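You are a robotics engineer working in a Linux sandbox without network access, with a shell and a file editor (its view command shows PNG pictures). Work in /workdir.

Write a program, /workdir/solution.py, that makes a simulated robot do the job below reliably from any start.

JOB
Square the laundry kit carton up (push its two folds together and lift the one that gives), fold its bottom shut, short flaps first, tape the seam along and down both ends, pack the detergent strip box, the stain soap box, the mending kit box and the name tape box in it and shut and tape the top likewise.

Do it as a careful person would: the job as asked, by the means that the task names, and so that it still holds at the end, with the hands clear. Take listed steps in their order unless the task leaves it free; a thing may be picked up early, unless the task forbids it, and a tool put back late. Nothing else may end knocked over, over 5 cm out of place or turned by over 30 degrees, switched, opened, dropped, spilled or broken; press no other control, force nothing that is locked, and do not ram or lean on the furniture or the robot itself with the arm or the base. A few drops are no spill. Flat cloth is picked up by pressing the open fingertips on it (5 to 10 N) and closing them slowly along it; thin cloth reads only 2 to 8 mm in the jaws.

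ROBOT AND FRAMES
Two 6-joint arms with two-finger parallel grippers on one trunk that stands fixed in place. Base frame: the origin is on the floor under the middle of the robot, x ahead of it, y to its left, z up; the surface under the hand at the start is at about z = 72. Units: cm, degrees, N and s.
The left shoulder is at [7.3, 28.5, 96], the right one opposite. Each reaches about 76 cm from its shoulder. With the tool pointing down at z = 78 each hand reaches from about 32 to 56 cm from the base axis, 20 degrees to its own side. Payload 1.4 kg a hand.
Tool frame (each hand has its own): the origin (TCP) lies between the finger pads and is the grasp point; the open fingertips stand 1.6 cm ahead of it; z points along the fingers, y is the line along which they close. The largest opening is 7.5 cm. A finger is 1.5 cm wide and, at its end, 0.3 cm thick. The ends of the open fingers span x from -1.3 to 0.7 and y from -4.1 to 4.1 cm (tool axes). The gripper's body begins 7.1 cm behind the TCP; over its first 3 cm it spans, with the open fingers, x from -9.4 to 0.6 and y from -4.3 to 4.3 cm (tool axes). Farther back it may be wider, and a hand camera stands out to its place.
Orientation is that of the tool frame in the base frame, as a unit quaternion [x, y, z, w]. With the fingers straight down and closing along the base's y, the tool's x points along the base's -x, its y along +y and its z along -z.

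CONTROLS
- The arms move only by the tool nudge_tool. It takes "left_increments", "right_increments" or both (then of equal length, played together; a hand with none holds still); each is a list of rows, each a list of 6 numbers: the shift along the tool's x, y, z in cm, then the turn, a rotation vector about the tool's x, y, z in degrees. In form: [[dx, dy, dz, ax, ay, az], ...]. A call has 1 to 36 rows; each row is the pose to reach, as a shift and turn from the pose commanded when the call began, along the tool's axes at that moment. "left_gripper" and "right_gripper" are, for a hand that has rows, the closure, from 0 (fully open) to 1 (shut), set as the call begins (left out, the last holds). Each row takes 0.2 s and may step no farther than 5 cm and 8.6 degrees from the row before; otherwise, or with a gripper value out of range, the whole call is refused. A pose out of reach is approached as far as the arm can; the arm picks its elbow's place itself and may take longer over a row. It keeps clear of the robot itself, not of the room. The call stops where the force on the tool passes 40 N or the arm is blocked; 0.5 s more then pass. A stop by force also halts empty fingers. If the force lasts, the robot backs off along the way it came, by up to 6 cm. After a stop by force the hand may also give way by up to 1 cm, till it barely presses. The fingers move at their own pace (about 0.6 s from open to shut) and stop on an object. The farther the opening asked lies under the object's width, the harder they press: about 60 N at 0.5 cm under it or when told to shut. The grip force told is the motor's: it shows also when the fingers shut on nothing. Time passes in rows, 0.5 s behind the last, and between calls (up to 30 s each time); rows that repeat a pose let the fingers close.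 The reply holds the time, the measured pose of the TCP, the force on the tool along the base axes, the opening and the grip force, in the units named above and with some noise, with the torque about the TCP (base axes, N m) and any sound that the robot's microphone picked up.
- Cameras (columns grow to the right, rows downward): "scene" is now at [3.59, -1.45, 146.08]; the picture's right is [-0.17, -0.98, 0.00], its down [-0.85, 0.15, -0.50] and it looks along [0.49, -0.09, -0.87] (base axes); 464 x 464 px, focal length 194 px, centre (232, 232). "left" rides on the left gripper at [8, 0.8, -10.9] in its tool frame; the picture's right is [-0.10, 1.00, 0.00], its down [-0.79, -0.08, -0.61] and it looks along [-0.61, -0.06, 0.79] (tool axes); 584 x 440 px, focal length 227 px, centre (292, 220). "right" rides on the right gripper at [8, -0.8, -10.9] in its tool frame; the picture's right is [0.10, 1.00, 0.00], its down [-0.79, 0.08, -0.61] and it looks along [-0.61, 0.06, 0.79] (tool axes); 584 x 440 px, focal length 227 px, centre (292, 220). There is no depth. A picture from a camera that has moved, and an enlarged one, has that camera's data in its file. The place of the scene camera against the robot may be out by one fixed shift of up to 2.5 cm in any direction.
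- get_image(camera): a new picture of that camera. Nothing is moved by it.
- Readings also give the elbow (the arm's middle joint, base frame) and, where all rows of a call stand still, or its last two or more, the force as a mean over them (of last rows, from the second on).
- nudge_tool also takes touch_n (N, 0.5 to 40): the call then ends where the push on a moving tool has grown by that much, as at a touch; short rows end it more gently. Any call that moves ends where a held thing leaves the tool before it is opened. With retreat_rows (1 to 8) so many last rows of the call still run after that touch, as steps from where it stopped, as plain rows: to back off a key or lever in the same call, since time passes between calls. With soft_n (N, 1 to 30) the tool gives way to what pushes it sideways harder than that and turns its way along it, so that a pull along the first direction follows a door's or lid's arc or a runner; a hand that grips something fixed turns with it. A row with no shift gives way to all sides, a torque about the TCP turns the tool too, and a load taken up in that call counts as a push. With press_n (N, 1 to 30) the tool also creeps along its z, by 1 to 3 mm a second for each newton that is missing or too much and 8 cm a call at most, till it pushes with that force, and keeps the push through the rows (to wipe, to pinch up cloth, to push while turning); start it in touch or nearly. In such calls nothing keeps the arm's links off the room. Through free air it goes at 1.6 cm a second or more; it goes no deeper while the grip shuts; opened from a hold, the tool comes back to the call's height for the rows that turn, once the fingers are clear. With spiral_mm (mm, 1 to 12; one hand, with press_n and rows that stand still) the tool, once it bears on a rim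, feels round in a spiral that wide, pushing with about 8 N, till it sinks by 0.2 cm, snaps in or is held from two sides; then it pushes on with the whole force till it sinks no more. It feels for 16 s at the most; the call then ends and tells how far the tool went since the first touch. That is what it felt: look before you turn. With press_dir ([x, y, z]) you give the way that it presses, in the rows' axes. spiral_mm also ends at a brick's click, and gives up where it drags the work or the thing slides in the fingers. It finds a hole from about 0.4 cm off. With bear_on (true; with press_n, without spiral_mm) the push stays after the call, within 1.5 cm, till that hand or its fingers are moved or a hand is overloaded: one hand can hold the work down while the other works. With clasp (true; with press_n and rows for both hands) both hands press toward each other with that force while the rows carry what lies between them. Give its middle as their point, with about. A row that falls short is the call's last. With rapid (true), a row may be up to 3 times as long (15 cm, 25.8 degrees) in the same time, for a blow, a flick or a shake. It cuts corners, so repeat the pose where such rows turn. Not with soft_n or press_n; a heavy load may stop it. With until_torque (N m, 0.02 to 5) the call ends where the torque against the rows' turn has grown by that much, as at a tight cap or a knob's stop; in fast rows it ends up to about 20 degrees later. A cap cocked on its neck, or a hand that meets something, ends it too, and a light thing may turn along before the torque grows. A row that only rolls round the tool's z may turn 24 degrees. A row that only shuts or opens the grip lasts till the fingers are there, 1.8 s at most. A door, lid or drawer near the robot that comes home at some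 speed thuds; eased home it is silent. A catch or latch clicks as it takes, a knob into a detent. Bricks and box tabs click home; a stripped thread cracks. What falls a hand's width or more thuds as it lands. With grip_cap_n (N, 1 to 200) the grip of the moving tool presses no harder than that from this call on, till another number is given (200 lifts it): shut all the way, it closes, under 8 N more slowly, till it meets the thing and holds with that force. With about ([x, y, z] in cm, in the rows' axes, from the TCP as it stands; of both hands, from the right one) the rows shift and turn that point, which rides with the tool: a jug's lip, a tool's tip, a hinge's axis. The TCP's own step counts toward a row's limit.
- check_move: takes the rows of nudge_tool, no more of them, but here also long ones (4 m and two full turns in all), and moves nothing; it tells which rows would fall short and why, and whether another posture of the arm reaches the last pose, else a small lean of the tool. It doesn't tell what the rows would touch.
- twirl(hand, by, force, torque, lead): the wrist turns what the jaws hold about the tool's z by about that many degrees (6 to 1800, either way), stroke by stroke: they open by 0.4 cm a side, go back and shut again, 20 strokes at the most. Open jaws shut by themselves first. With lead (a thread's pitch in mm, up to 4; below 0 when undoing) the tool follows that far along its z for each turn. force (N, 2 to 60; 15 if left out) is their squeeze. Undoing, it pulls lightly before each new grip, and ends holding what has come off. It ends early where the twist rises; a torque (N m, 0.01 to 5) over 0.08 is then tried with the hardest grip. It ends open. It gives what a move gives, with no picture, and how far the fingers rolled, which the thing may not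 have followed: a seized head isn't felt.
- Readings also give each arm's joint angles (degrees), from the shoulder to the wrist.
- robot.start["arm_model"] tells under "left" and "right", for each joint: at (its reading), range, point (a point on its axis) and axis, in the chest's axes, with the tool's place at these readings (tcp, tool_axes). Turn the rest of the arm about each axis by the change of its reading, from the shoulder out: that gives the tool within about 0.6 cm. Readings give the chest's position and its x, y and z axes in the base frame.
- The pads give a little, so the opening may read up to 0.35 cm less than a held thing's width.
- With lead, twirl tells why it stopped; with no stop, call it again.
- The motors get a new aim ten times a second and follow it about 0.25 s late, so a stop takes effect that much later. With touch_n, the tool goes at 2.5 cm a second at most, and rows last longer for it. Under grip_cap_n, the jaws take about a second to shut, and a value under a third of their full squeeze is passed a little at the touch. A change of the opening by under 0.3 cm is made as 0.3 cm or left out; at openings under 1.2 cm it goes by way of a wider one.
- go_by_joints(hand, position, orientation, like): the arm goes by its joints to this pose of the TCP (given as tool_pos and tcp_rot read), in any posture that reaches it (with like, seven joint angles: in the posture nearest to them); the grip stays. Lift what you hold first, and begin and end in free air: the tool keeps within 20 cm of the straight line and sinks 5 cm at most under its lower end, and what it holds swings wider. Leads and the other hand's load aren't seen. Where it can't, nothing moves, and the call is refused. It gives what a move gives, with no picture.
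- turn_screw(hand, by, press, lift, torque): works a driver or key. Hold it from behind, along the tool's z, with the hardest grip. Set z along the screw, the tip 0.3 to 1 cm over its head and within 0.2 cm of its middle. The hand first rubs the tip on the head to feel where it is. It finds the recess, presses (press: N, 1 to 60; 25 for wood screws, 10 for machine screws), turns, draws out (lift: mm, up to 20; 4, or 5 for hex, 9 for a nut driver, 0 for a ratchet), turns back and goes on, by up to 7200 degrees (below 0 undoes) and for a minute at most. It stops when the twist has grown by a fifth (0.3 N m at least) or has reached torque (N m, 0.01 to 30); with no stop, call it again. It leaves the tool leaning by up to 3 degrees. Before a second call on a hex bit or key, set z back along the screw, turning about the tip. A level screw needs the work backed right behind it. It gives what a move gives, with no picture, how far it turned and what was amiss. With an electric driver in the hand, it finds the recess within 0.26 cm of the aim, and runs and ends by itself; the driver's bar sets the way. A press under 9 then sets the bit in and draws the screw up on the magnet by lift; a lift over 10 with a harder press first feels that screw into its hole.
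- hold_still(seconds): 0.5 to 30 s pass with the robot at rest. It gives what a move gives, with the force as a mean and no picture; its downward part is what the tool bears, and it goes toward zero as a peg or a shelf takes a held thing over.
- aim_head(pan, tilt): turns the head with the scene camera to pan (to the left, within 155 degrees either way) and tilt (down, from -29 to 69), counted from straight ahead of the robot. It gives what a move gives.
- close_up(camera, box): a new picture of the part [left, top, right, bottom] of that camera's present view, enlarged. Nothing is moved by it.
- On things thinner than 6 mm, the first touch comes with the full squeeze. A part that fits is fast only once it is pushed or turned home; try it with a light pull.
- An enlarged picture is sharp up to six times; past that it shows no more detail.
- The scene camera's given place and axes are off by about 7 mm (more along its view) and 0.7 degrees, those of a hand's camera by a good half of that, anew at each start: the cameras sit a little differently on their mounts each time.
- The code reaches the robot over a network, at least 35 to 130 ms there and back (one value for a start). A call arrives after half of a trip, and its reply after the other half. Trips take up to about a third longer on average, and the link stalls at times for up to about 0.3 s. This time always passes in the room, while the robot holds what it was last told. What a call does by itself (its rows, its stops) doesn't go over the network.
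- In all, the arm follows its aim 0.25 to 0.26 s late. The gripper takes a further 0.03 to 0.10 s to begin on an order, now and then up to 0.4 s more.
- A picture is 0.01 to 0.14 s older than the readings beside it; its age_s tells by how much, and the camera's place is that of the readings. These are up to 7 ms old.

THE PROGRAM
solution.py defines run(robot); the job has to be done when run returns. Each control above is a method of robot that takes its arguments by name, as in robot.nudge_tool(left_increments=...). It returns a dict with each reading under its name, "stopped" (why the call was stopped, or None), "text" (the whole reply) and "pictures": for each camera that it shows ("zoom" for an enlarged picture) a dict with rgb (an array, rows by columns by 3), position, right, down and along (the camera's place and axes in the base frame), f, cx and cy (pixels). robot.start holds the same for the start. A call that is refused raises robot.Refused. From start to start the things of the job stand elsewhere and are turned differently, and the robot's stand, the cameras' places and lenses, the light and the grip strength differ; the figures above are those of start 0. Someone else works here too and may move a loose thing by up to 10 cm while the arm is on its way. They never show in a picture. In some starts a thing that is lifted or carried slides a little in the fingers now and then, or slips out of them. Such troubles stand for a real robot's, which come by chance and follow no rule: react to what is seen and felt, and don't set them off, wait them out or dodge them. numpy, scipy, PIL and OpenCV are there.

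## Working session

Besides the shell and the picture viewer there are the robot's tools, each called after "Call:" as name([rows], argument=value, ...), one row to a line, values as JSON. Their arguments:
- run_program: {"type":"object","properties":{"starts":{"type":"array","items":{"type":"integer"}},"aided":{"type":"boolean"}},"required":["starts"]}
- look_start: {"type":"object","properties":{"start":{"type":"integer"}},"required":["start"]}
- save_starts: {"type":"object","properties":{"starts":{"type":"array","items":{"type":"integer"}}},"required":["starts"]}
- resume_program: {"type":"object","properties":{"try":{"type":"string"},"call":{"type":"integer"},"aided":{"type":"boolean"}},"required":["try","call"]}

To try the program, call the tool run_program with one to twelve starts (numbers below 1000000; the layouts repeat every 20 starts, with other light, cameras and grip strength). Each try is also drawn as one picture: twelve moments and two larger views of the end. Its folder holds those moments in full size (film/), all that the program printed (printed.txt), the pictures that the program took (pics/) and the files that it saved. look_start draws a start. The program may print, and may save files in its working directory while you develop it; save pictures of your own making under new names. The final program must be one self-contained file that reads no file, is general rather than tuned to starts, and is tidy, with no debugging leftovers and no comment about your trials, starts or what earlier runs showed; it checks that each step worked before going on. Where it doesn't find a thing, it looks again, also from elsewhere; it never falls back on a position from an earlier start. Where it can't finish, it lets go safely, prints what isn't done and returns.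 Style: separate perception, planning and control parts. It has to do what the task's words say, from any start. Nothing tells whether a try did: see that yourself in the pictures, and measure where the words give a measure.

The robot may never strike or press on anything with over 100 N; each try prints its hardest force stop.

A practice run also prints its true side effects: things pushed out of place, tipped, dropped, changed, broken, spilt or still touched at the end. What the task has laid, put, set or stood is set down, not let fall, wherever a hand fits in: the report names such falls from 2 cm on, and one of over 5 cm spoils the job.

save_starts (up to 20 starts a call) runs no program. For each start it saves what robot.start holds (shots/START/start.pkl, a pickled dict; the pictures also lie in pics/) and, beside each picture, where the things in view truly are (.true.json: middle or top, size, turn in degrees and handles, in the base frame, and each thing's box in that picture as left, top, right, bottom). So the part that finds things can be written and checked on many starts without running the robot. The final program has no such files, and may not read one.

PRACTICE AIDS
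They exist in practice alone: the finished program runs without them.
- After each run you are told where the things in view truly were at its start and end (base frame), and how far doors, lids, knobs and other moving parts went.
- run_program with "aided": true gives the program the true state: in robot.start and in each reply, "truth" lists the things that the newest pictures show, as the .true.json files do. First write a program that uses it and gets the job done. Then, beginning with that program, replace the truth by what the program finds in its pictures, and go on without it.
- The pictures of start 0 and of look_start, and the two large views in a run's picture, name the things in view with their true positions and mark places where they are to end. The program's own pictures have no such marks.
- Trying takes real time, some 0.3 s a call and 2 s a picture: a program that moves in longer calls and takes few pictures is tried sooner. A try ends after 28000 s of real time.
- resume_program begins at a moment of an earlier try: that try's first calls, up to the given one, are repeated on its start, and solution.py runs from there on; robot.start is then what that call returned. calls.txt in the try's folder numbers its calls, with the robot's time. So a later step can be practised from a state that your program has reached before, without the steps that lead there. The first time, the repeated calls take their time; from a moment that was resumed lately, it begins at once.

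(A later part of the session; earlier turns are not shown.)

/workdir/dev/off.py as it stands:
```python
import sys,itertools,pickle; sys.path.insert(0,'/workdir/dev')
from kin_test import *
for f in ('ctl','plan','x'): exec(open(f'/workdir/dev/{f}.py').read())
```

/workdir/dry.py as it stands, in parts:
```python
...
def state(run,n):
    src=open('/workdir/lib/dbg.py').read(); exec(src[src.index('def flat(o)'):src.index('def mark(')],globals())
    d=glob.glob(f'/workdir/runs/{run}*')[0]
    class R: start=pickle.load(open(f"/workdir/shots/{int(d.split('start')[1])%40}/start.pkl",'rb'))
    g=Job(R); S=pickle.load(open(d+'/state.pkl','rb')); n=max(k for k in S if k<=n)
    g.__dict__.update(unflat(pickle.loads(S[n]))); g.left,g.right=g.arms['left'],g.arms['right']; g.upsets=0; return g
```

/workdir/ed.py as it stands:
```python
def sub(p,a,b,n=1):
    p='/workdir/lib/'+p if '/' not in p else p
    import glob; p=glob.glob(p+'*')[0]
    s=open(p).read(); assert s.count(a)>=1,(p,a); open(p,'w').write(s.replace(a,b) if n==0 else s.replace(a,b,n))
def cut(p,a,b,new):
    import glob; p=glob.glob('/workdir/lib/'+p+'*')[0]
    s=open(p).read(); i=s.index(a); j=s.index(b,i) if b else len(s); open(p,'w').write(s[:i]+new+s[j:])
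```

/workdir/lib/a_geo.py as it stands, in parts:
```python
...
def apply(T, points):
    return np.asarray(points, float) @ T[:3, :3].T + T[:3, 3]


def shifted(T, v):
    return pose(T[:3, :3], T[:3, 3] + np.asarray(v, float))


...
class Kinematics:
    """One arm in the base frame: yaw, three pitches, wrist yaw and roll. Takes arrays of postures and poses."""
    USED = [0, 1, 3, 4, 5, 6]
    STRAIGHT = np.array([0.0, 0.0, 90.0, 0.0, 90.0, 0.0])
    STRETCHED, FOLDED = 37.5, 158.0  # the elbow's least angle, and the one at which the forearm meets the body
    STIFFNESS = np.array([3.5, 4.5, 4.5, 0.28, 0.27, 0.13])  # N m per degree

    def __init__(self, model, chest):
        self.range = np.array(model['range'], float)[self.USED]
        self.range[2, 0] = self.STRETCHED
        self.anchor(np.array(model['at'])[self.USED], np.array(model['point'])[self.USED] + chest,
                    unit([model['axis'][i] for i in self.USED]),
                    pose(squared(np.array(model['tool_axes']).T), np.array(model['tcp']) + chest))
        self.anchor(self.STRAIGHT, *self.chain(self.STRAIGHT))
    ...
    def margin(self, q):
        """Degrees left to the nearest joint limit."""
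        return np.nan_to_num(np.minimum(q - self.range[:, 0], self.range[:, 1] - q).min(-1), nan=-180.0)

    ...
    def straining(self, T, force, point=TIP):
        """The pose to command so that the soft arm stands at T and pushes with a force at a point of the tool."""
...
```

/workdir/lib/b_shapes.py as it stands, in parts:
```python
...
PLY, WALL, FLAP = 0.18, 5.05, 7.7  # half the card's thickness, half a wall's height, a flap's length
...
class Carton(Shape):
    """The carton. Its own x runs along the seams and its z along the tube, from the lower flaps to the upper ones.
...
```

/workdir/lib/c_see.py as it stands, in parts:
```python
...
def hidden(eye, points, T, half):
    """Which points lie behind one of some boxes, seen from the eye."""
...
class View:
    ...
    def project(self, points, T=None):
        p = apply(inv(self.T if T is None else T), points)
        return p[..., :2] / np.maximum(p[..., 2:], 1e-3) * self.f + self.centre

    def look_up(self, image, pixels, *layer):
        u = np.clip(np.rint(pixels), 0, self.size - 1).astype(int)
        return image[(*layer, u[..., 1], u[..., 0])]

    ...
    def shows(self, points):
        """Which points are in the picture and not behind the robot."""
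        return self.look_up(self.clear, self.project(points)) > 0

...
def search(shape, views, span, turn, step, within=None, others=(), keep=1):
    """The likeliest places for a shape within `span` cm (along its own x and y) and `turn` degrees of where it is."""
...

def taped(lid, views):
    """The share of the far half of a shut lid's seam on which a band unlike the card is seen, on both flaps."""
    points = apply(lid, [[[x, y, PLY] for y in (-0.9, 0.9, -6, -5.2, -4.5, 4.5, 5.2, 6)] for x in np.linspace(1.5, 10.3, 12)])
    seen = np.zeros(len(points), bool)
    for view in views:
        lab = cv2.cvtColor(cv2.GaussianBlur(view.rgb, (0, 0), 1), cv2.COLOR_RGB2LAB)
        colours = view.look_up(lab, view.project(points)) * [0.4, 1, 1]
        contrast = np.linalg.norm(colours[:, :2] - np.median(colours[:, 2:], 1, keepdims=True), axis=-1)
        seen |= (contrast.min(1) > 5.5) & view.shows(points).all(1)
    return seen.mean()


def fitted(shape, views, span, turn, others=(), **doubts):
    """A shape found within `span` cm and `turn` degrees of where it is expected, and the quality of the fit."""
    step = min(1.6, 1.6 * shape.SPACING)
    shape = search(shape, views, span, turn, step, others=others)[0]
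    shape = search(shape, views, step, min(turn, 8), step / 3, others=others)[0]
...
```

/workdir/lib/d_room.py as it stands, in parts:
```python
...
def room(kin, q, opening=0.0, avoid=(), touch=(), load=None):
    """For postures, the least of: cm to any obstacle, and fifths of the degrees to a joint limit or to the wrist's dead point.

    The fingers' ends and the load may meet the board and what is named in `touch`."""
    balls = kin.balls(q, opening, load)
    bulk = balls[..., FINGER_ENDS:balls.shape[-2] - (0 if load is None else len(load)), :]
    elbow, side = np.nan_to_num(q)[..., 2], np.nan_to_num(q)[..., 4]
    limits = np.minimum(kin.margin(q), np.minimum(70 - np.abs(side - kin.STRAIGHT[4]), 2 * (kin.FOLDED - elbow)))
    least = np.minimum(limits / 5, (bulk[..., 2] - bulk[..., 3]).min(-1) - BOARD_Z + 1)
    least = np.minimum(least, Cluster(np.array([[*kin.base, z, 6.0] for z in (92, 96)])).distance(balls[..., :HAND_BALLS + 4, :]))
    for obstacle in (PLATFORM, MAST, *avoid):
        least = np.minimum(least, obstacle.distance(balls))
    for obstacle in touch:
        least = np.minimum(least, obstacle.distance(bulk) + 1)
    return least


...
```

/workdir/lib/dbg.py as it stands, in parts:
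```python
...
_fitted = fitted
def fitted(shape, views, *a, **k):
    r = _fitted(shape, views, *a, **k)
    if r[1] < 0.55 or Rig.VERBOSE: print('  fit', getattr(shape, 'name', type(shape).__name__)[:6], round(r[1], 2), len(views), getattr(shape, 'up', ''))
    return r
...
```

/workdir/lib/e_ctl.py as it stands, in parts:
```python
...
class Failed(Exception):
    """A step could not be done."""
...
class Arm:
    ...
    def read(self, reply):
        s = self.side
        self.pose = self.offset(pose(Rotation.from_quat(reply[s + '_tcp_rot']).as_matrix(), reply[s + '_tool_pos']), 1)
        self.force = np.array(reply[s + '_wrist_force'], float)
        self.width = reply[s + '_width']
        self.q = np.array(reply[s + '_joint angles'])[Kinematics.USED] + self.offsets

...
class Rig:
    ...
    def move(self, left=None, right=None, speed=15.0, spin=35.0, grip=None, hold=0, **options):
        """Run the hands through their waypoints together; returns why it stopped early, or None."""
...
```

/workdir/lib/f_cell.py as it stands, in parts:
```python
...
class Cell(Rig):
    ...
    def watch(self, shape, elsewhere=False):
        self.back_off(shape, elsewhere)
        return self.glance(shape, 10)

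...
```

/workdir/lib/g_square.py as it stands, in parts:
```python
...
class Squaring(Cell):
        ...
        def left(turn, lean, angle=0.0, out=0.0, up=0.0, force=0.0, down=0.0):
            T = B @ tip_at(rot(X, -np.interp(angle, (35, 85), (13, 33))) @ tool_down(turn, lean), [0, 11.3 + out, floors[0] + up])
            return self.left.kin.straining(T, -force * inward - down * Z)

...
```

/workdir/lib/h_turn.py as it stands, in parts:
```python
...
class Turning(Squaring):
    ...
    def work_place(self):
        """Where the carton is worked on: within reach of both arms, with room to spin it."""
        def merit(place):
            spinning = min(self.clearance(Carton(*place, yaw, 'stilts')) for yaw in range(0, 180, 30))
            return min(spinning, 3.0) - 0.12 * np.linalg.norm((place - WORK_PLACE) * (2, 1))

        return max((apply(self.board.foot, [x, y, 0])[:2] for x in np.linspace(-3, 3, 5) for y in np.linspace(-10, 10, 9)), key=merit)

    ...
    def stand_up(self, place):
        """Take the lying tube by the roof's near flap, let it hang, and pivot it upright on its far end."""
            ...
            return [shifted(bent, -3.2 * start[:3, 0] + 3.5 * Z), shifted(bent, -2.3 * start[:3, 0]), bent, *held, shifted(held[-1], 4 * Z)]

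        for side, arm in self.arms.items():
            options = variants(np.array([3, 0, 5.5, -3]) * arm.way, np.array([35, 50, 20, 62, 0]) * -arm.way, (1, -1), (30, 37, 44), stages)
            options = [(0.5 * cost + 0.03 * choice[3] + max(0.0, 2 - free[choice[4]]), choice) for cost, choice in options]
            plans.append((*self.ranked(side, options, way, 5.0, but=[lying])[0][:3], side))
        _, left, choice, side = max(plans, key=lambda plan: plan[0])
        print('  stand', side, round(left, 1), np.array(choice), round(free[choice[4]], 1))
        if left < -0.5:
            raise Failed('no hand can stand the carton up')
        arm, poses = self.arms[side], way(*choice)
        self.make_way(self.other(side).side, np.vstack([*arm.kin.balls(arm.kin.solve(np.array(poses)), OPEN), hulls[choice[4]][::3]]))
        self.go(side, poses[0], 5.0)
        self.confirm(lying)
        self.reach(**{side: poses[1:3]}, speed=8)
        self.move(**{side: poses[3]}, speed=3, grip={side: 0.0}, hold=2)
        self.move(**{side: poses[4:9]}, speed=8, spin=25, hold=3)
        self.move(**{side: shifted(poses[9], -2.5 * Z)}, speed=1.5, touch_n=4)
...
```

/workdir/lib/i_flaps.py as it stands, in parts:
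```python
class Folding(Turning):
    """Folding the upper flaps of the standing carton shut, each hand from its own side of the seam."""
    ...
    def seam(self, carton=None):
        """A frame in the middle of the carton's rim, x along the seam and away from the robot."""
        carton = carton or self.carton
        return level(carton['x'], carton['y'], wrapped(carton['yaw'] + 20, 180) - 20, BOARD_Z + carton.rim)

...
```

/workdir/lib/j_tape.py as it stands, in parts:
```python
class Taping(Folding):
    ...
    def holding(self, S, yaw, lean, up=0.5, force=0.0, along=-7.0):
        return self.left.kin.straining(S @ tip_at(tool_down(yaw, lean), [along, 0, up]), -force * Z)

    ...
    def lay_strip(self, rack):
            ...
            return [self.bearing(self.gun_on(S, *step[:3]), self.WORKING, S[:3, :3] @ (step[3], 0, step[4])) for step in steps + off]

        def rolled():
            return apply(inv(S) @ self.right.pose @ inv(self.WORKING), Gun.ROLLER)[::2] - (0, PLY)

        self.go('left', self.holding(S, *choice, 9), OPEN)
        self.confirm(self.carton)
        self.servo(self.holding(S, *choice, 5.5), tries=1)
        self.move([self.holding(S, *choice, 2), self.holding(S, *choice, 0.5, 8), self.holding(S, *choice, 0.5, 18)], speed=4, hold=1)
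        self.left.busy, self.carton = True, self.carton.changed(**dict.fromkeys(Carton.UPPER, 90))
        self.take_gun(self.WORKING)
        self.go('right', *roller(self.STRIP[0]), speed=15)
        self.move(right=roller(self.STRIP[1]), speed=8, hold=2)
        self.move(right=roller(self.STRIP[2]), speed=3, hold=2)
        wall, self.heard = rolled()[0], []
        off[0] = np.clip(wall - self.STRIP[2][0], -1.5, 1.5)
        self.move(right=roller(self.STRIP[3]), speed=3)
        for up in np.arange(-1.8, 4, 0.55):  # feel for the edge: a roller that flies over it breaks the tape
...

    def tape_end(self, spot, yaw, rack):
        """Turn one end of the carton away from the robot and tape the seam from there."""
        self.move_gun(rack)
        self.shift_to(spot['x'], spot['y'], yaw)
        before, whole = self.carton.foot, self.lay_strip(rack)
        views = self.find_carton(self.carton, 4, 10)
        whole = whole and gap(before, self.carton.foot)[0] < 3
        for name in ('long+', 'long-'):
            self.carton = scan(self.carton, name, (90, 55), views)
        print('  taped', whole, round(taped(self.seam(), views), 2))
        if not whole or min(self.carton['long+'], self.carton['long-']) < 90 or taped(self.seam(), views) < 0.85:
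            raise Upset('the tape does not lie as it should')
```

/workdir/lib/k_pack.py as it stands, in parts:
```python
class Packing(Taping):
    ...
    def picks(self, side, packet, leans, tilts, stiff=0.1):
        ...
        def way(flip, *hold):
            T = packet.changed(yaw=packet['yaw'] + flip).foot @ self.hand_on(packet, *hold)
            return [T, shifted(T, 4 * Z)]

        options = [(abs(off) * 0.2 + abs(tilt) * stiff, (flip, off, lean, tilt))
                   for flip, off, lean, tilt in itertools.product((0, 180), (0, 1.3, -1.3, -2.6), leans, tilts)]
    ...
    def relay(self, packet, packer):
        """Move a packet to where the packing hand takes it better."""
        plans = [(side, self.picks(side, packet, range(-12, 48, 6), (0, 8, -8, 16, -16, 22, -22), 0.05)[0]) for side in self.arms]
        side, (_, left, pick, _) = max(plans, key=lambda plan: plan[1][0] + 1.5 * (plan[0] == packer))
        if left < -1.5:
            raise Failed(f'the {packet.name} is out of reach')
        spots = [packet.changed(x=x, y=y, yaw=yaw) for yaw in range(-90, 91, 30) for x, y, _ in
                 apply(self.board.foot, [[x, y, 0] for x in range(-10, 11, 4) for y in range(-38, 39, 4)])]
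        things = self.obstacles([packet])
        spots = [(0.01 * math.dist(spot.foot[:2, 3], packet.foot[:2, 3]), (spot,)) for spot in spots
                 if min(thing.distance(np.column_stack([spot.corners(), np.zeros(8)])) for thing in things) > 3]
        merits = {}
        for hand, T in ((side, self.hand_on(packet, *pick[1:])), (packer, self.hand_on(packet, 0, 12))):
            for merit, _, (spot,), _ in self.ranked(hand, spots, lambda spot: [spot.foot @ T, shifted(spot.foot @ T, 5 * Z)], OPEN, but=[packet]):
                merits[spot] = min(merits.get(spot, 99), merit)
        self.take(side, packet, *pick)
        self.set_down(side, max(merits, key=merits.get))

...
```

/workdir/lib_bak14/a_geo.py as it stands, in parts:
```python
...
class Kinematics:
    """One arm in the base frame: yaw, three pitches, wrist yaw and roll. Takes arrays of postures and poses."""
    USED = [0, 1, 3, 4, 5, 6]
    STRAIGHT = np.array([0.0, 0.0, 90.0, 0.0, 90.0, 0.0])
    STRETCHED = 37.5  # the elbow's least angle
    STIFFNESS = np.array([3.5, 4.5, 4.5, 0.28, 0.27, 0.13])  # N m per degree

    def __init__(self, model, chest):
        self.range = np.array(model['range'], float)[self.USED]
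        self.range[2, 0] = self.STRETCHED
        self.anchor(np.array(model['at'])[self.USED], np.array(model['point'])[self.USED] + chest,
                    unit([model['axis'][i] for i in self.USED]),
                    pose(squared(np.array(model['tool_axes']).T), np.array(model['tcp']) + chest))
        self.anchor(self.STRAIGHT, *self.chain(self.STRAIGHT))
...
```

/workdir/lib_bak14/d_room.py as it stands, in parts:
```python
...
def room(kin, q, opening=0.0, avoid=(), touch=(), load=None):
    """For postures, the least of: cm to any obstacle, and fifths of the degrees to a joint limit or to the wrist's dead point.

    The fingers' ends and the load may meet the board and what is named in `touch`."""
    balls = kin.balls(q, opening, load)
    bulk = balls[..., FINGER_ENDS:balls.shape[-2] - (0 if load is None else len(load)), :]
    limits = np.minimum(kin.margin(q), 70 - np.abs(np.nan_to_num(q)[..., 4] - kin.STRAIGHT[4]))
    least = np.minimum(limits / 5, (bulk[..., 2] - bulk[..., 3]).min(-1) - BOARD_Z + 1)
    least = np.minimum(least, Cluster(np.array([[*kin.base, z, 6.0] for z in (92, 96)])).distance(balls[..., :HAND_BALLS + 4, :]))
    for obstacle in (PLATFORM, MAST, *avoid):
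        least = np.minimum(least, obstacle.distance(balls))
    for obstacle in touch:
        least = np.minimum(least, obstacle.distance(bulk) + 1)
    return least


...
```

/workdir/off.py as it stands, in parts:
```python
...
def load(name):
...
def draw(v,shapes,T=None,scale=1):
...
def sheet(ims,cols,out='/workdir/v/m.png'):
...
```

```bash
cd /workdir && cat > t.py <<'EOF'
from ed import *
sub('a_',"    STRETCHED, FOLDED = 37.5, 158.0  # the elbow's least angle, and the one at which the forearm meets the body\n","    STRETCHED = 37.5  # the elbow's least angle\n")
sub('d_',"""    elbow, side = np.nan_to_num(q)[..., 2], np.nan_to_num(q)[..., 4]
    limits = np.minimum(kin.margin(q), np.minimum(70 - np.abs(side - kin.STRAIGHT[4]), 2 * (kin.FOLDED - elbow)))
""","""    limits = np.minimum(kin.margin(q), 70 - np.abs(np.nan_to_num(q)[..., 4] - kin.STRAIGHT[4]))
""")
sub('k_',"return [T, shifted(T, 4 * Z)]\n\n        options = [(abs(off)","return [shifted(T, up * Z) for up in (0, 3, 6)]\n\n        options = [(abs(off)")
cut('c_','def taped(','def fitted(','''def taped(lid, views):
    """The share of the far half of a shut lid's seam on which a band unlike the card is seen."""
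    points = np.array([[[x, y, PLY] for y in (-0.9, 0.9, -5.6, -5, -4.4, 4.4, 5, 5.6)] for x in np.linspace(1.5, 9.5, 11)])
    seen = np.zeros(len(points), bool)
    for view in views:
        lab, bands = cv2.cvtColor(cv2.GaussianBlur(view.rgb, (0, 0), 1), cv2.COLOR_RGB2LAB), []
        for aside in np.linspace(-1.5, 1.5, 5):
            places = apply(lid, points + aside * Y)
            colours = view.look_up(lab, view.project(places)) * [0.4, 1, 1]
            contrast = np.linalg.norm(colours[:, :2] - np.median(colours[:, 2:], 1, keepdims=True), axis=-1)
            bands.append((contrast.min(1) > 5.5) & view.shows(places).all(1))
        seen |= max(bands, key=np.sum)
    return seen.mean()


''')
EOF
python3 t.py; grep -n "FOLDED" lib/*.py; grep -n -B9 -A1 "taped" runs/119_start32/log.txt | cut -c1-170 | sed -n 1,48p
```

```text
8-  tape 36 -12 -42 3.8 [ 38. -50.  16.]
9-  pinch 5.0 2.6 15.5
10-  pinch 7.8 5.5 15.3
11-  confirm tape gun 0.46 0.54 [0.  3.3] 2
12-  edge -1.8 [12.71 -1.15] ['rip']
13-  edge -1.2 [12.46 -0.52] ['rip']
14-  edge -0.7 [12.12 -0.1 ] ['rip']
15-  edge -0.1 [11.17  0.38] ['rip']
16-  lid [3.77 0.32] ['rip', 'rip, rip, rip, rip, rip']
17:  taped True 0.67
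18-the tape does not lie as it should; trying again
19-  confirm tape gun 0.4 0.51 [0.5 0.2] 2
20-  edge -1.8 [13.56 -1.26] ['rip']
21-  edge -1.2 [13.44 -0.76] ['rip']
22-  edge -0.7 [13.01 -0.19] ['rip']
23-  edge -0.1 [12.3   0.35] ['rip']
24-  edge 0.4 [10.91  0.4 ] ['rip']
25-  lid [4.54 0.28] ['rip', 'rip, rip, rip']
26:  taped True 0.67
27-the tape does not lie as it should; trying again
28-  confirm tape gun 0.41 0.49 [0.  3.3] 2
29-  edge -1.8 [13.56 -1.17] ['rip']
30-  edge -1.2 [13.41 -0.69] ['rip']
31-  edge -0.7 [12.96 -0.17] ['rip']
32-  edge -0.1 [11.87  0.3 ] ['rip']
33-  lid [4.44 0.22] ['rip', 'rip, rip, rip, rip']
34:  taped True 0.75
35-the tape does not lie as it should; trying again
36-  confirm tape gun 0.46 0.55 [0.  3.3] 2
37-  edge -1.8 [13.37 -1.29] []
38-  edge -1.2 [13.25 -0.81] []
39-  edge -0.7 [12.7  -0.13] []
40-  edge -0.1 [11.45  0.32] []
41-  lid [4.33 0.2 ] ['rip, rip, rip, rip']
42:  taped True 0.75
43-the tape does not lie as it should; trying again
44-  confirm tape gun 0.41 0.52 [0.5 0.2] 2
45-  edge -1.8 [13.27 -1.19] ['rip']
46-  edge -1.2 [13.07 -0.62] ['rip']
47-  edge -0.7 [12.57 -0.12] ['rip']
48-  edge -0.1 [11.23  0.36] ['rip']
49-  lid [4.13 0.21] ['rip', 'rip, rip, rip']
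50:  taped True 1.0
51-#410 874s tape_e 38,-13,86/-37 Bb=91 Fb=91 Lw=88 | 37,-13/-36 90,90,90,90,90 rip snap
52-  pinch 5.0 4.9 23.6
53-  pinch 5.0 6.4 16.4
54-  confirm tape gun 0.43 0.49 [ 0.6 21.8] 2
55-  edge -1.8 [12.95 -1.07] ['rip']
```

```bash
cd /workdir && cat > t1.py <<'EOF'
exec(open('/workdir/dry.py').read())
import re
def groups(run):
    d=glob.glob(f'/workdir/runs/{run}*')[0]; G=[]
    for f in sorted(glob.glob(d+'/v*.pkl'),key=lambda f:int(re.search(r'v(\d+)',f.split('/')[-1]).group(1))):
        n=int(re.search(r'v(\d+)',f.split('/')[-1]).group(1)); p=pickle.load(open(f,'rb'))
        if not p['carton'] or p['carton'][0]['long+']<89 or p['carton'][1]=='lying': continue
        if G and n-G[-1][-1][0]==1 and G[-1][-1][2]==p['carton']: G[-1].append((n,f[:-4],p['carton']))
        else: G.append([(n,f[:-4],p['carton'])])
    return G
ims=[]
for run in sys.argv[1:]:
  for g in groups(run):
    if not g[0][1].endswith('s'): continue
    vals,st=g[0][2]; vals=dict(vals); c=Carton(vals.pop('x'),vals.pop('y'),vals.pop('yaw'),st,**vals)
    views=[load(x[1]) for x in g]
    c2,r=fitted(c,views,4,10)
    S=Folding.seam(None,c2)
    print(run,[x[1].split('/')[-1] for x in g],round(r,2),'taped',round(taped(S,views),2),[round(taped(S,[v]),2) for v in views])
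EOF
timeout 500 python3 t1.py 119_start32 2>&1 | cut -c1-150 | head -70
```

```text
119_start32 ['v226s', 'v227l'] 0.86 taped 0.82 [np.float64(0.0), np.float64(0.82)]
119_start32 ['v232s', 'v233l'] 0.86 taped 0.82 [np.float64(0.0), np.float64(0.82)]
119_start32 ['v235s', 'v236l'] 0.85 taped 1.0 [np.float64(0.0), np.float64(1.0)]
119_start32 ['v272s', 'v273l'] 0.89 taped 0.82 [np.float64(0.0), np.float64(0.82)]
119_start32 ['v278s', 'v279l'] 0.88 taped 0.82 [np.float64(0.0), np.float64(0.82)]
119_start32 ['v281s', 'v282l'] 0.85 taped 1.0 [np.float64(0.0), np.float64(1.0)]
119_start32 ['v316s', 'v317l'] 0.89 taped 0.91 [np.float64(0.0), np.float64(0.91)]
119_start32 ['v322s', 'v323l'] 0.88 taped 0.91 [np.float64(0.0), np.float64(0.91)]
119_start32 ['v325s', 'v326l'] 0.86 taped 1.0 [np.float64(0.0), np.float64(1.0)]
119_start32 ['v361s', 'v362l'] 0.89 taped 0.91 [np.float64(0.0), np.float64(0.91)]
119_start32 ['v367s', 'v368l', 'v369r'] 0.88 taped 1.0 [np.float64(1.0), np.float64(0.91), np.float64(1.0)]
119_start32 ['v371s', 'v372l', 'v373r'] 0.85 taped 1.0 [np.float64(1.0), np.float64(1.0), np.float64(0.09)]
119_start32 ['v408s', 'v409l', 'v410r'] 0.88 taped 1.0 [np.float64(1.0), np.float64(0.91), np.float64(1.0)]
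119_start32 ['v412s', 'v413l', 'v414r'] 0.84 taped 1.0 [np.float64(0.0), np.float64(1.0), np.float64(0.27)]
119_start32 ['v423s', 'v424l', 'v425r'] 0.84 taped 0.91 [np.float64(0.0), np.float64(0.45), np.float64(0.82)]
119_start32 ['v428s', 'v429l', 'v430r'] 0.76 taped 0.73 [np.float64(0.0), np.float64(0.36), np.float64(0.55)]
119_start32 ['v439s', 'v440l', 'v441r'] 0.83 taped 0.27 [np.float64(0.0), np.float64(0.27), np.float64(0.09)]
119_start32 ['v443s', 'v444l', 'v445r'] 0.84 taped 0.82 [np.float64(0.0), np.float64(0.82), np.float64(0.27)]
119_start32 ['v479s', 'v480l'] 0.77 taped 0.45 [np.float64(0.0), np.float64(0.45)]
119_start32 ['v485s', 'v486l', 'v487r'] 0.82 taped 1.0 [np.float64(1.0), np.float64(0.45), np.float64(1.0)]
119_start32 ['v489s', 'v490l', 'v491r'] 0.81 taped 1.0 [np.float64(1.0), np.float64(1.0), np.float64(0.64)]
119_start32 ['v525s', 'v526l', 'v527r'] 0.82 taped 1.0 [np.float64(1.0), np.float64(0.45), np.float64(1.0)]
119_start32 ['v529s', 'v530l', 'v531r'] 0.8 taped 1.0 [np.float64(0.0), np.float64(1.0), np.float64(1.0)]
119_start32 ['v540s', 'v541l', 'v542r'] 0.81 taped 1.0 [np.float64(0.0), np.float64(1.0), np.float64(0.82)]
119_start32 ['v544s', 'v545l', 'v546r'] 0.87 taped 1.0 [np.float64(0.0), np.float64(0.55), np.float64(1.0)]
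119_start32 ['v561s', 'v562l', 'v563r'] 0.85 taped 1.0 [np.float64(0.0), np.float64(0.36), np.float64(1.0)]
119_start32 ['v579s', 'v580l', 'v581r'] 0.86 taped 1.0 [np.float64(0.0), np.float64(0.09), np.float64(1.0)]
119_start32 ['v862s', 'v863l'] 0.81 taped 0.64 [np.float64(0.0), np.float64(0.64)]
119_start32 ['v868s', 'v869l'] 0.84 taped 0.64 [np.float64(0.0), np.float64(0.64)]
119_start32 ['v871s', 'v872l'] 0.83 taped 1.0 [np.float64(0.0), np.float64(1.0)]
119_start32 ['v908s', 'v909l'] 0.83 taped 0.82 [np.float64(0.0), np.float64(0.82)]
119_start32 ['v914s', 'v915l'] 0.84 taped 0.82 [np.float64(0.0), np.float64(0.82)]
119_start32 ['v917s', 'v918l'] 0.8 taped 1.0 [np.float64(0.0), np.float64(1.0)]
119_start32 ['v954s', 'v955l'] 0.83 taped 0.73 [np.float64(0.0), np.float64(0.73)]
119_start32 ['v960s', 'v961l'] 0.83 taped 0.73 [np.float64(0.0), np.float64(0.73)]
119_start32 ['v963s', 'v964l'] 0.8 taped 1.0 [np.float64(0.0), np.float64(1.0)]
119_start32 ['v1002s', 'v1003l', 'v1004r'] 0.85 taped 1.0 [np.float64(1.0), np.float64(0.82), np.float64(0.91)]
119_start32 ['v1008s', 'v1009l', 'v1010r'] 0.77 taped 1.0 [np.float64(0.0), np.float64(1.0), np.float64(0.55)]
119_start32 ['v1021s', 'v1022l', 'v1023r'] 0.29 taped 1.0 [np.float64(0.82), np.float64(0.27), np.float64(0.82)]
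119_start32 ['v1025s', 'v1026l', 'v1027r'] 0.23 taped 0.91 [np.float64(0.91), np.float64(0.82), np.float64(0.82)]
119_start32 ['v1031s', 'v1032l', 'v1033r'] 0.82 taped 0.91 [np.float64(0.0), np.float64(0.0), np.float64(0.91)]
119_start32 ['v1043s', 'v1044l', 'v1045r'] 0.86 taped 0.82 [np.float64(0.82), np.float64(0.82), np.float64(0.82)]
119_start32 ['v1048s', 'v1049l', 'v1050r'] 0.77 taped 1.0 [np.float64(0.0), np.float64(1.0), np.float64(0.09)]
119_start32 ['v1060s', 'v1061l', 'v1062r'] 0.83 taped 0.91 [np.float64(0.73), np.float64(0.73), np.float64(0.91)]
119_start32 ['v1065s', 'v1066l', 'v1067r'] 0.85 taped 0.45 [np.float64(0.0), np.float64(0.36), np.float64(0.45)]
119_start32 ['v1078s', 'v1079l', 'v1080r'] 0.84 taped 0.91 [np.float64(0.73), np.float64(0.73), np.float64(0.91)]
119_start32 ['v1083s', 'v1084l', 'v1085r'] 0.81 taped 0.91 [np.float64(0.64), np.float64(0.73), np.float64(0.73)]
119_start32 ['v1121s', 'v1122l'] 0.79 taped 0.73 [np.float64(0.0), np.float64(0.73)]
119_start32 ['v1133s', 'v1134l', 'v1135r'] 0.83 taped 1.0 [np.float64(1.0), np.float64(0.82), np.float64(0.91)]
119_start32 ['v1138s', 'v1139l', 'v1140r'] 0.81 taped 1.0 [np.float64(1.0), np.float64(1.0), np.float64(1.0)]
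119_start32 ['v1178s', 'v1179l', 'v1180r'] 0.81 taped 1.0 [np.float64(1.0), np.float64(0.73), np.float64(0.82)]
119_start32 ['v1200s', 'v1201l', 'v1202r'] 0.82 taped 1.0 [np.float64(1.0), np.float64(0.82), np.float64(1.0)]
```

```bash
cd /workdir && cat > t2.py <<'EOF'
exec(open('/workdir/dry.py').read())
d=glob.glob('/workdir/runs/119_start32*')[0]; ims=[]
for names in (['v232s','v233l'],['v485s','v486l'],['v868s','v869l'],['v960s','v961l'],['v1083s','v1084l'],['v443s','v444l']):
    views=[load(d+'/'+n) for n in names]; vals,st=views[0].d['carton']; vals=dict(vals); c=Carton(vals.pop('x'),vals.pop('y'),vals.pop('yaw'),st,**vals)
    c2,r=fitted(c,views,4,10); S=Folding.seam(None,c2); v=views[1]
    im=draw(v,[c2],scale=2)
    pts=np.array([[[x, y, PLY] for y in (-0.9, 0.9, -5.6, -5, -4.4, 4.4, 5, 5.6)] for x in np.linspace(1.5, 9.5, 11)]).reshape(-1,3)
    px=v.project(apply(S,pts))
    for p in px: cv2.circle(im,tuple(int(x) for x in p*2),2,(0,0,255),-1)
    c0=np.clip((px.mean(0)*2).astype(int),250,np.array(im.shape[1::-1])-250); ims.append(im[c0[1]-250:c0[1]+250,c0[0]-250:c0[0]+250])
sheet(ims,3)
EOF
python3 t2.py
```

```text
(no output)
```

View /workdir/v/m.png

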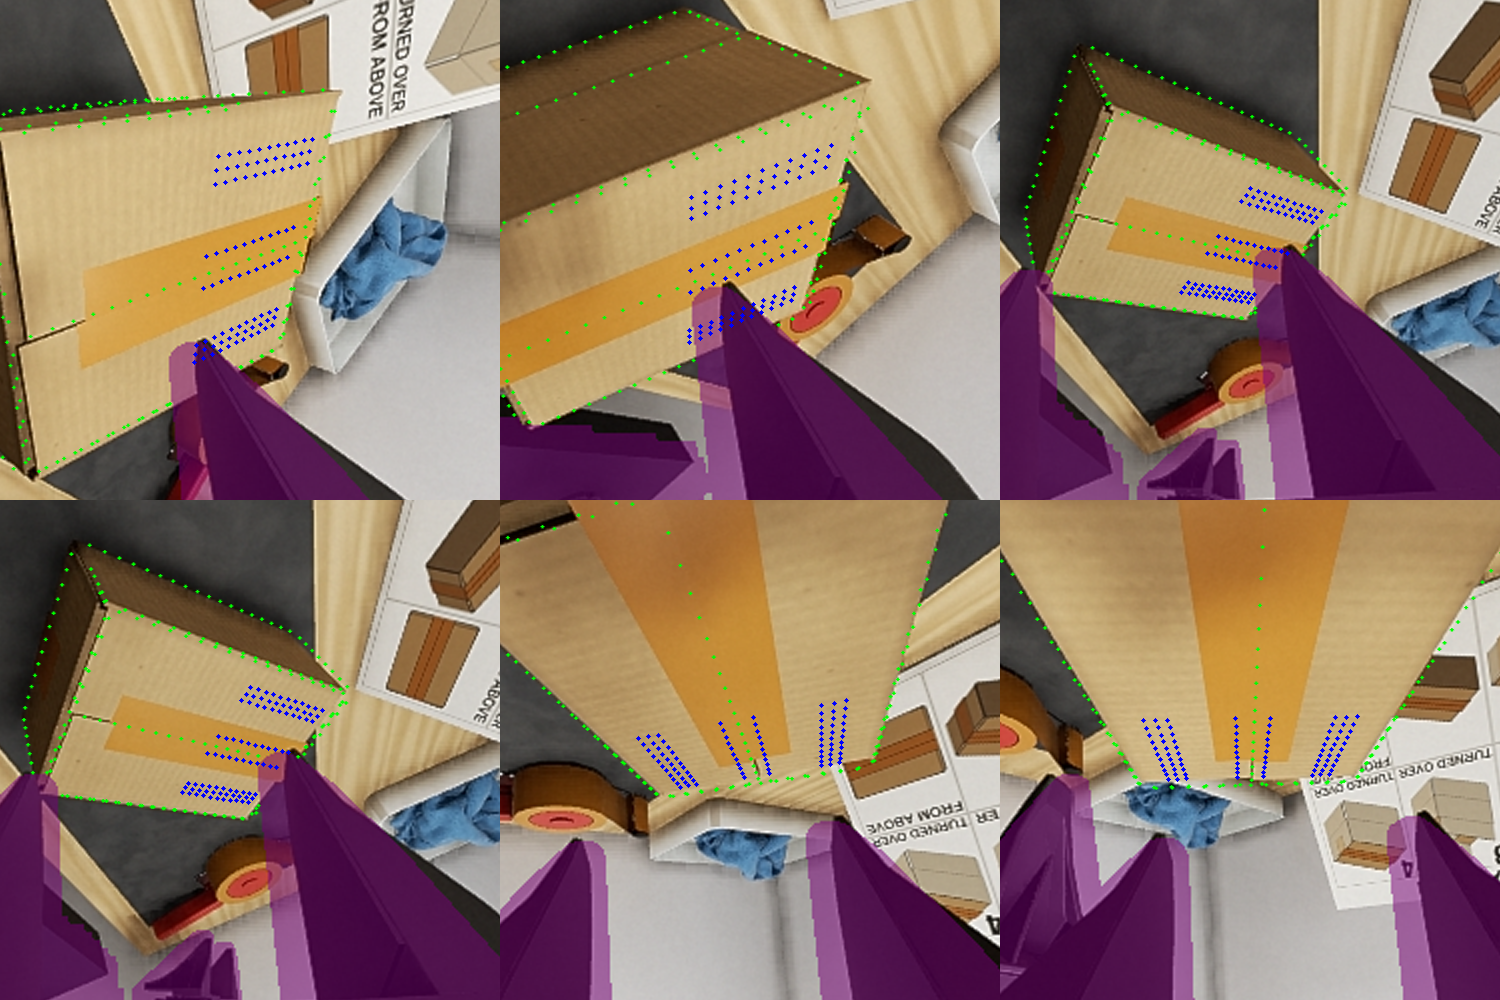

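```bash
cd /workdir && cat > t.py <<'EOF'
from ed import *
cut('c_','def taped(','def fitted(','''def taped(lid, views):
    """For points along the far part of a shut lid's seam: whether they are seen, and a band unlike the card on them."""
    points = np.array([[[x, y, PLY] for y in (-0.9, 0.9, -5.8, -4.6, 4.6, 5.8)] for x in np.linspace(3, 10.2, 10)])
    seen, banded = np.zeros((2, len(points)), bool)
    for view in views:
        lab = cv2.cvtColor(cv2.GaussianBlur(view.rgb, (0, 0), 1), cv2.COLOR_RGB2LAB)
        for aside in (-0.9, 0, 0.9):
            places = apply(lid, points + aside * Y)
            colours, shown = view.look_up(lab, view.project(places)) * [0.4, 1, 1], view.shows(places)
            contrast = np.linalg.norm(colours[:, :2, None] - colours[:, None, 2:], axis=-1).min(1)
            judged = shown[:, :2].all(1) & (shown[:, 2:].sum(1) > 1)
            seen |= judged
            banded |= judged & ((contrast > 5) | ~shown[:, 2:]).all(1)
    return seen, banded


''')
sub('j_',"""        print('  taped', whole, round(taped(self.seam(), views), 2))
        if not whole or min(self.carton['long+'], self.carton['long-']) < 90 or taped(self.seam(), views) < 0.85:
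""","""        if not whole or min(self.carton['long+'], self.carton['long-']) < 90 or not self.shows_tape(views):
""")
sub('j_',"""    def tape_end(self""",'''    def shows_tape(self, views):
        """Whether tape is seen up to the seam's far end; looks from elsewhere while a part of that is hidden."""
        seen, banded = taped(self.seam(), views)
        for _ in range(2):
            if banded.mean() < 0.85 and not seen.all():
                views = views + self.watch(self.carton, elsewhere=True)
                seen, banded = taped(self.seam(), views)
        print('  taped', seen.sum(), banded.sum())
        return banded.sum() > 0.85 * seen.sum()

    def tape_end(self''')
EOF
python3 t.py; sed -i "s/print(run,\[x\[1\].*/t=taped(S,views); print(g[0][0],len(g),round(r,2),t[0].sum(),t[1].sum(),end=' | ')/" t1.py; for r in 119_start32 119_start34 119_start37 113_start23 113_start28; do (timeout 500 python3 t1.py $r > /tmp/o_$r.txt 2>&1 &) ; done; sleep 100; for r in 119_start32 119_start34 119_start37 113_start23 113_start28; do echo; echo $r; cat /tmp/o_$r.txt; echo; grep -o "^#[0-9]* [0-9]*s tape[_e]*" runs/$r/log.txt | tr '\n' ' '; done
```

```text
119_start32
226 2 0.86 10 10 | 232 2 0.86 10 10 | 235 2 0.85 10 10 | 272 2 0.89 10 10 | 278 2 0.88 10 10 | 281 2 0.85 10 10 | 316 2 0.89 10 10 | 322 2 0.88 10 10 | 325 2 0.86 10 10 | 361 2 0.89 10 10 | 367 3 0.88 10 10 | 371 3 0.85 10 10 | 408 3 0.88 10 10 | 412 3 0.84 10 10 | 423 3 0.84 10 8 | 428 3 0.76 10 6 | 439 3 0.83 10 7 | 443 3 0.84 10 8 | 479 2 0.77 10 10 | 485 3 0.82 10 10 | 489 3 0.81 10 10 | 525 3 0.82 10 10 | 529 3 0.8 10 10 | 540 3 0.81 10 10 | 544 3 0.87 10 10 | 561 3 0.85 10 10 | 579 3 0.86 10 10 | 862 2 0.81 7 7 | 868 2 0.84 5 5 | 871 2 0.83 10 10 | 908 2 0.83 6 6 | 914 2 0.84 7 7 | 917 2 0.8 10 10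 | 954 2 0.83 5 5 | 960 2 0.83 6 6 | 963 2 0.8 10 10 | 1002 3 0.85 10 10 | 1008 3 0.77 10 10 | 1021 3 0.29 10 8 | 1025 3 0.23 10 8 | 1031 3 0.82 10 10 | 1043 3 0.86 10 7 | 1048 3 0.77 10 7 | 1060 3 0.83 10 9 | 1065 3 0.85 10 7 | 1078 3 0.84 10 9 | 1083 3 0.81 10 7 | 1121 2 0.79 7 7 | 1133 3 0.83 10 10 | 1138 3 0.81 10 10 | 1178 3 0.81 10 10 | 1200 3 0.82 10 10 | 
#410 874s tape_e #527 1116s tape_e #1004 2049s tape_e #1180 2453s tape_e 
119_start34
196 3 0.7 10 9 | 226 3 0.87 10 10 | 230 3 0.89 10 10 | 241 3 0.87 10 9 | 245 3 0.77 10 8 | 257 3 0.86 10 9 | 262 3 0.83 10 8 | 271 3 0.54 10 8 | 303 3 0.88 10 7 | 310 3 0.88 10 7 | 314 3 0.88 10 7 | 323 3 0.6 10 9 | 353 3 0.87 10 10 | 357 3 0.84 10 10 | 369 3 0.83 10 10 | 373 3 0.87 10 10 | 629 3 0.64 10 10 | 660 3 0.86 10 10 | 664 3 0.83 10 10 | 676 3 0.85 10 7 | 682 3 0.84 10 7 | 694 3 0.85 10 7 | 698 3 0.84 10 8 | 709 3 0.85 10 7 | 713 3 0.83 10 8 | 724 3 0.87 10 10 | 728 3 0.79 10 6 | 739 3 0.86 10 10 | 743 3 0.87 10 10 | 752 3 0.75 10 9 | 786 3 0.83 10 10 | 793 3 0.83 10 10 | 810 3 0.82 10 10 | 
#228 468s tape_e #355 725s tape_e #662 1322s tape_e #788 1555s tape_e 
119_start37
201 3 0.67 10 0 | 233 3 0.86 10 10 | 237 3 0.87 10 10 | 249 3 0.84 10 7 | 253 3 0.8 10 7 | 264 3 0.87 10 8 | 269 3 0.82 10 7 | 278 3 0.64 10 5 | 309 3 0.83 10 10 | 313 3 0.86 10 10 | 324 3 0.81 10 10 | 328 3 0.82 10 10 | 612 3 0.62 10 10 | 626 3 0.73 10 8 | 630 3 0.71 10 8 | 639 3 0.63 10 10 | 671 3 0.85 10 10 | 675 3 0.83 10 10 | 686 3 0.86 10 7 | 690 3 0.83 10 6 | 701 3 0.85 10 7 | 705 3 0.81 10 7 | 716 3 0.83 10 7 | 720 3 0.81 10 7 | 729 3 0.73 10 7 | 761 3 0.81 10 10 | 768 3 0.76 10 10 | 785 3 0.8 10 10 | 
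#235 484s tape_e #311 636s tape_e #673 1302s tape_e #763 1469s tape_e 
113_start23
196 3 0.69 10 4 | 227 3 0.85 10 10 | 231 3 0.86 10 10 | 242 3 0.85 10 8 | 246 3 0.78 10 7 | 258 3 0.83 10 9 | 262 3 0.84 10 9 | 273 3 0.84 10 9 | 277 3 0.86 10 8 | 287 3 0.51 10 10 | 319 3 0.83 10 10 | 323 3 0.85 10 10 | 335 3 0.77 10 10 | 339 3 0.83 10 10 | 614 3 0.81 10 4 | 652 3 0.84 10 10 | 656 3 0.84 10 10 | 667 3 0.85 10 7 | 671 3 0.83 10 7 | 682 3 0.84 10 7 | 686 3 0.8 10 7 | 697 3 0.84 10 8 | 701 3 0.85 10 7 | 711 3 0.57 10 10 | 744 3 0.82 10 10 | 751 3 0.79 10 10 | 768 3 0.82 10 10 | 
#229 488s tape_e #321 653s tape_e #654 1318s tape_e #746 1497s tape_e 
113_start28
265 3 0.87 10 10 | 270 3 0.86 10 10 | 281 3 0.84 10 7 | 285 3 0.84 10 8 | 296 3 0.83 10 7 | 301 3 0.87 10 8 | 339 3 0.83 10 10 | 343 3 0.84 10 10 | 355 3 0.81 10 10 | 360 3 0.83 10 10 | 861 3 0.84 10 10 | 866 3 0.82 10 10 | 878 3 0.86 10 7 | 883 3 0.8 10 8 | 895 3 0.83 10 7 | 900 3 0.83 10 7 | 940 3 0.81 10 10 | 961 3 0.81 10 10 | 
#267 585s tape_e #341 728s tape_e #863 1869s tape_e #942 2031s tape_e 
```

```bash
cd /workdir && cat > t.py <<'EOF'
from ed import *
sub('c_','np.linspace(3, 10.2, 10)','np.linspace(5.4, 10.2, 9)')
sub('j_',"""        self.move([self.holding(S, *choice, 2), self.holding(S, *choice, 0.5, 8), self.holding(S, *choice, 0.5, 18)], speed=4, hold=1)
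""","""        self.move([self.holding(S, *choice, 2), self.holding(S, *choice, 0.5, 7)], speed=4, hold=2)
        print('  hold', self.left.force.round(), end=' ')
        self.move(self.left.kin.straining(self.left.aim, -np.clip(21 - self.left.force[2], 0, 12) * Z), speed=3, hold=2)
        print(self.left.force.round())
""")
EOF
python3 t.py; cat > t_su.py <<'EOF'
exec(open('/workdir/dry.py').read())
for run in ('119_start33','119_start35','119_start38','119_start32','119_start34','119_start37'):
    d=glob.glob(f'/workdir/runs/{run}*')[0]; S=pickle.load(open(d+'/state.pkl','rb')); n=sorted(S)[1]
    g=state(run,n)
    class Stop(Exception): pass
    def mw(*a,**k): raise Stop
    g.make_way=mw
    print(run,n,np.round(list(g.carton.values.values())[:4]),end='')
    try: g.stand_up(g.work_place())
    except (Stop,Failed) as e: pass
EOF
python3 t_su.py; ./mkj x4
```

```text
119_start33 57 [39. -8. 87. 92.]  stand right 1.7 [  3.  50.  -1.  44. -80.] 2.4
119_start35 60 [40. -7. 88. 92.]  stand right 1.2 [  3.  50.  -1.  37. -80.] 1.4
119_start38 56 [39. -5. 85. 91.]  stand right 1.3 [ -0.  50.  -1.  37. -80.] 2.7
119_start32 59 [ 39. -10.  83.  90.]  stand right 1.9 [  3.  50.  -1.  44. -80.] 0.9
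119_start34 56 [39. -2. 81. 92.]  stand right 1.5 [ -3.  50.  -1.  44. -80.] 2.2
119_start37 59 [39. -3. 88. 92.]  stand right 1.8 [ -0.  50.  -1.  44. -80.] 1.1
```

```bash
cd /workdir && python3 - <<'EOF'
from ed import *
sub('h_',"""        if left < -0.5:
            raise Failed('no hand can stand""","""        if left < -1.5:
            raise Failed('no hand can stand""")
EOF
./mkj x4
```

```text
(no output)
```

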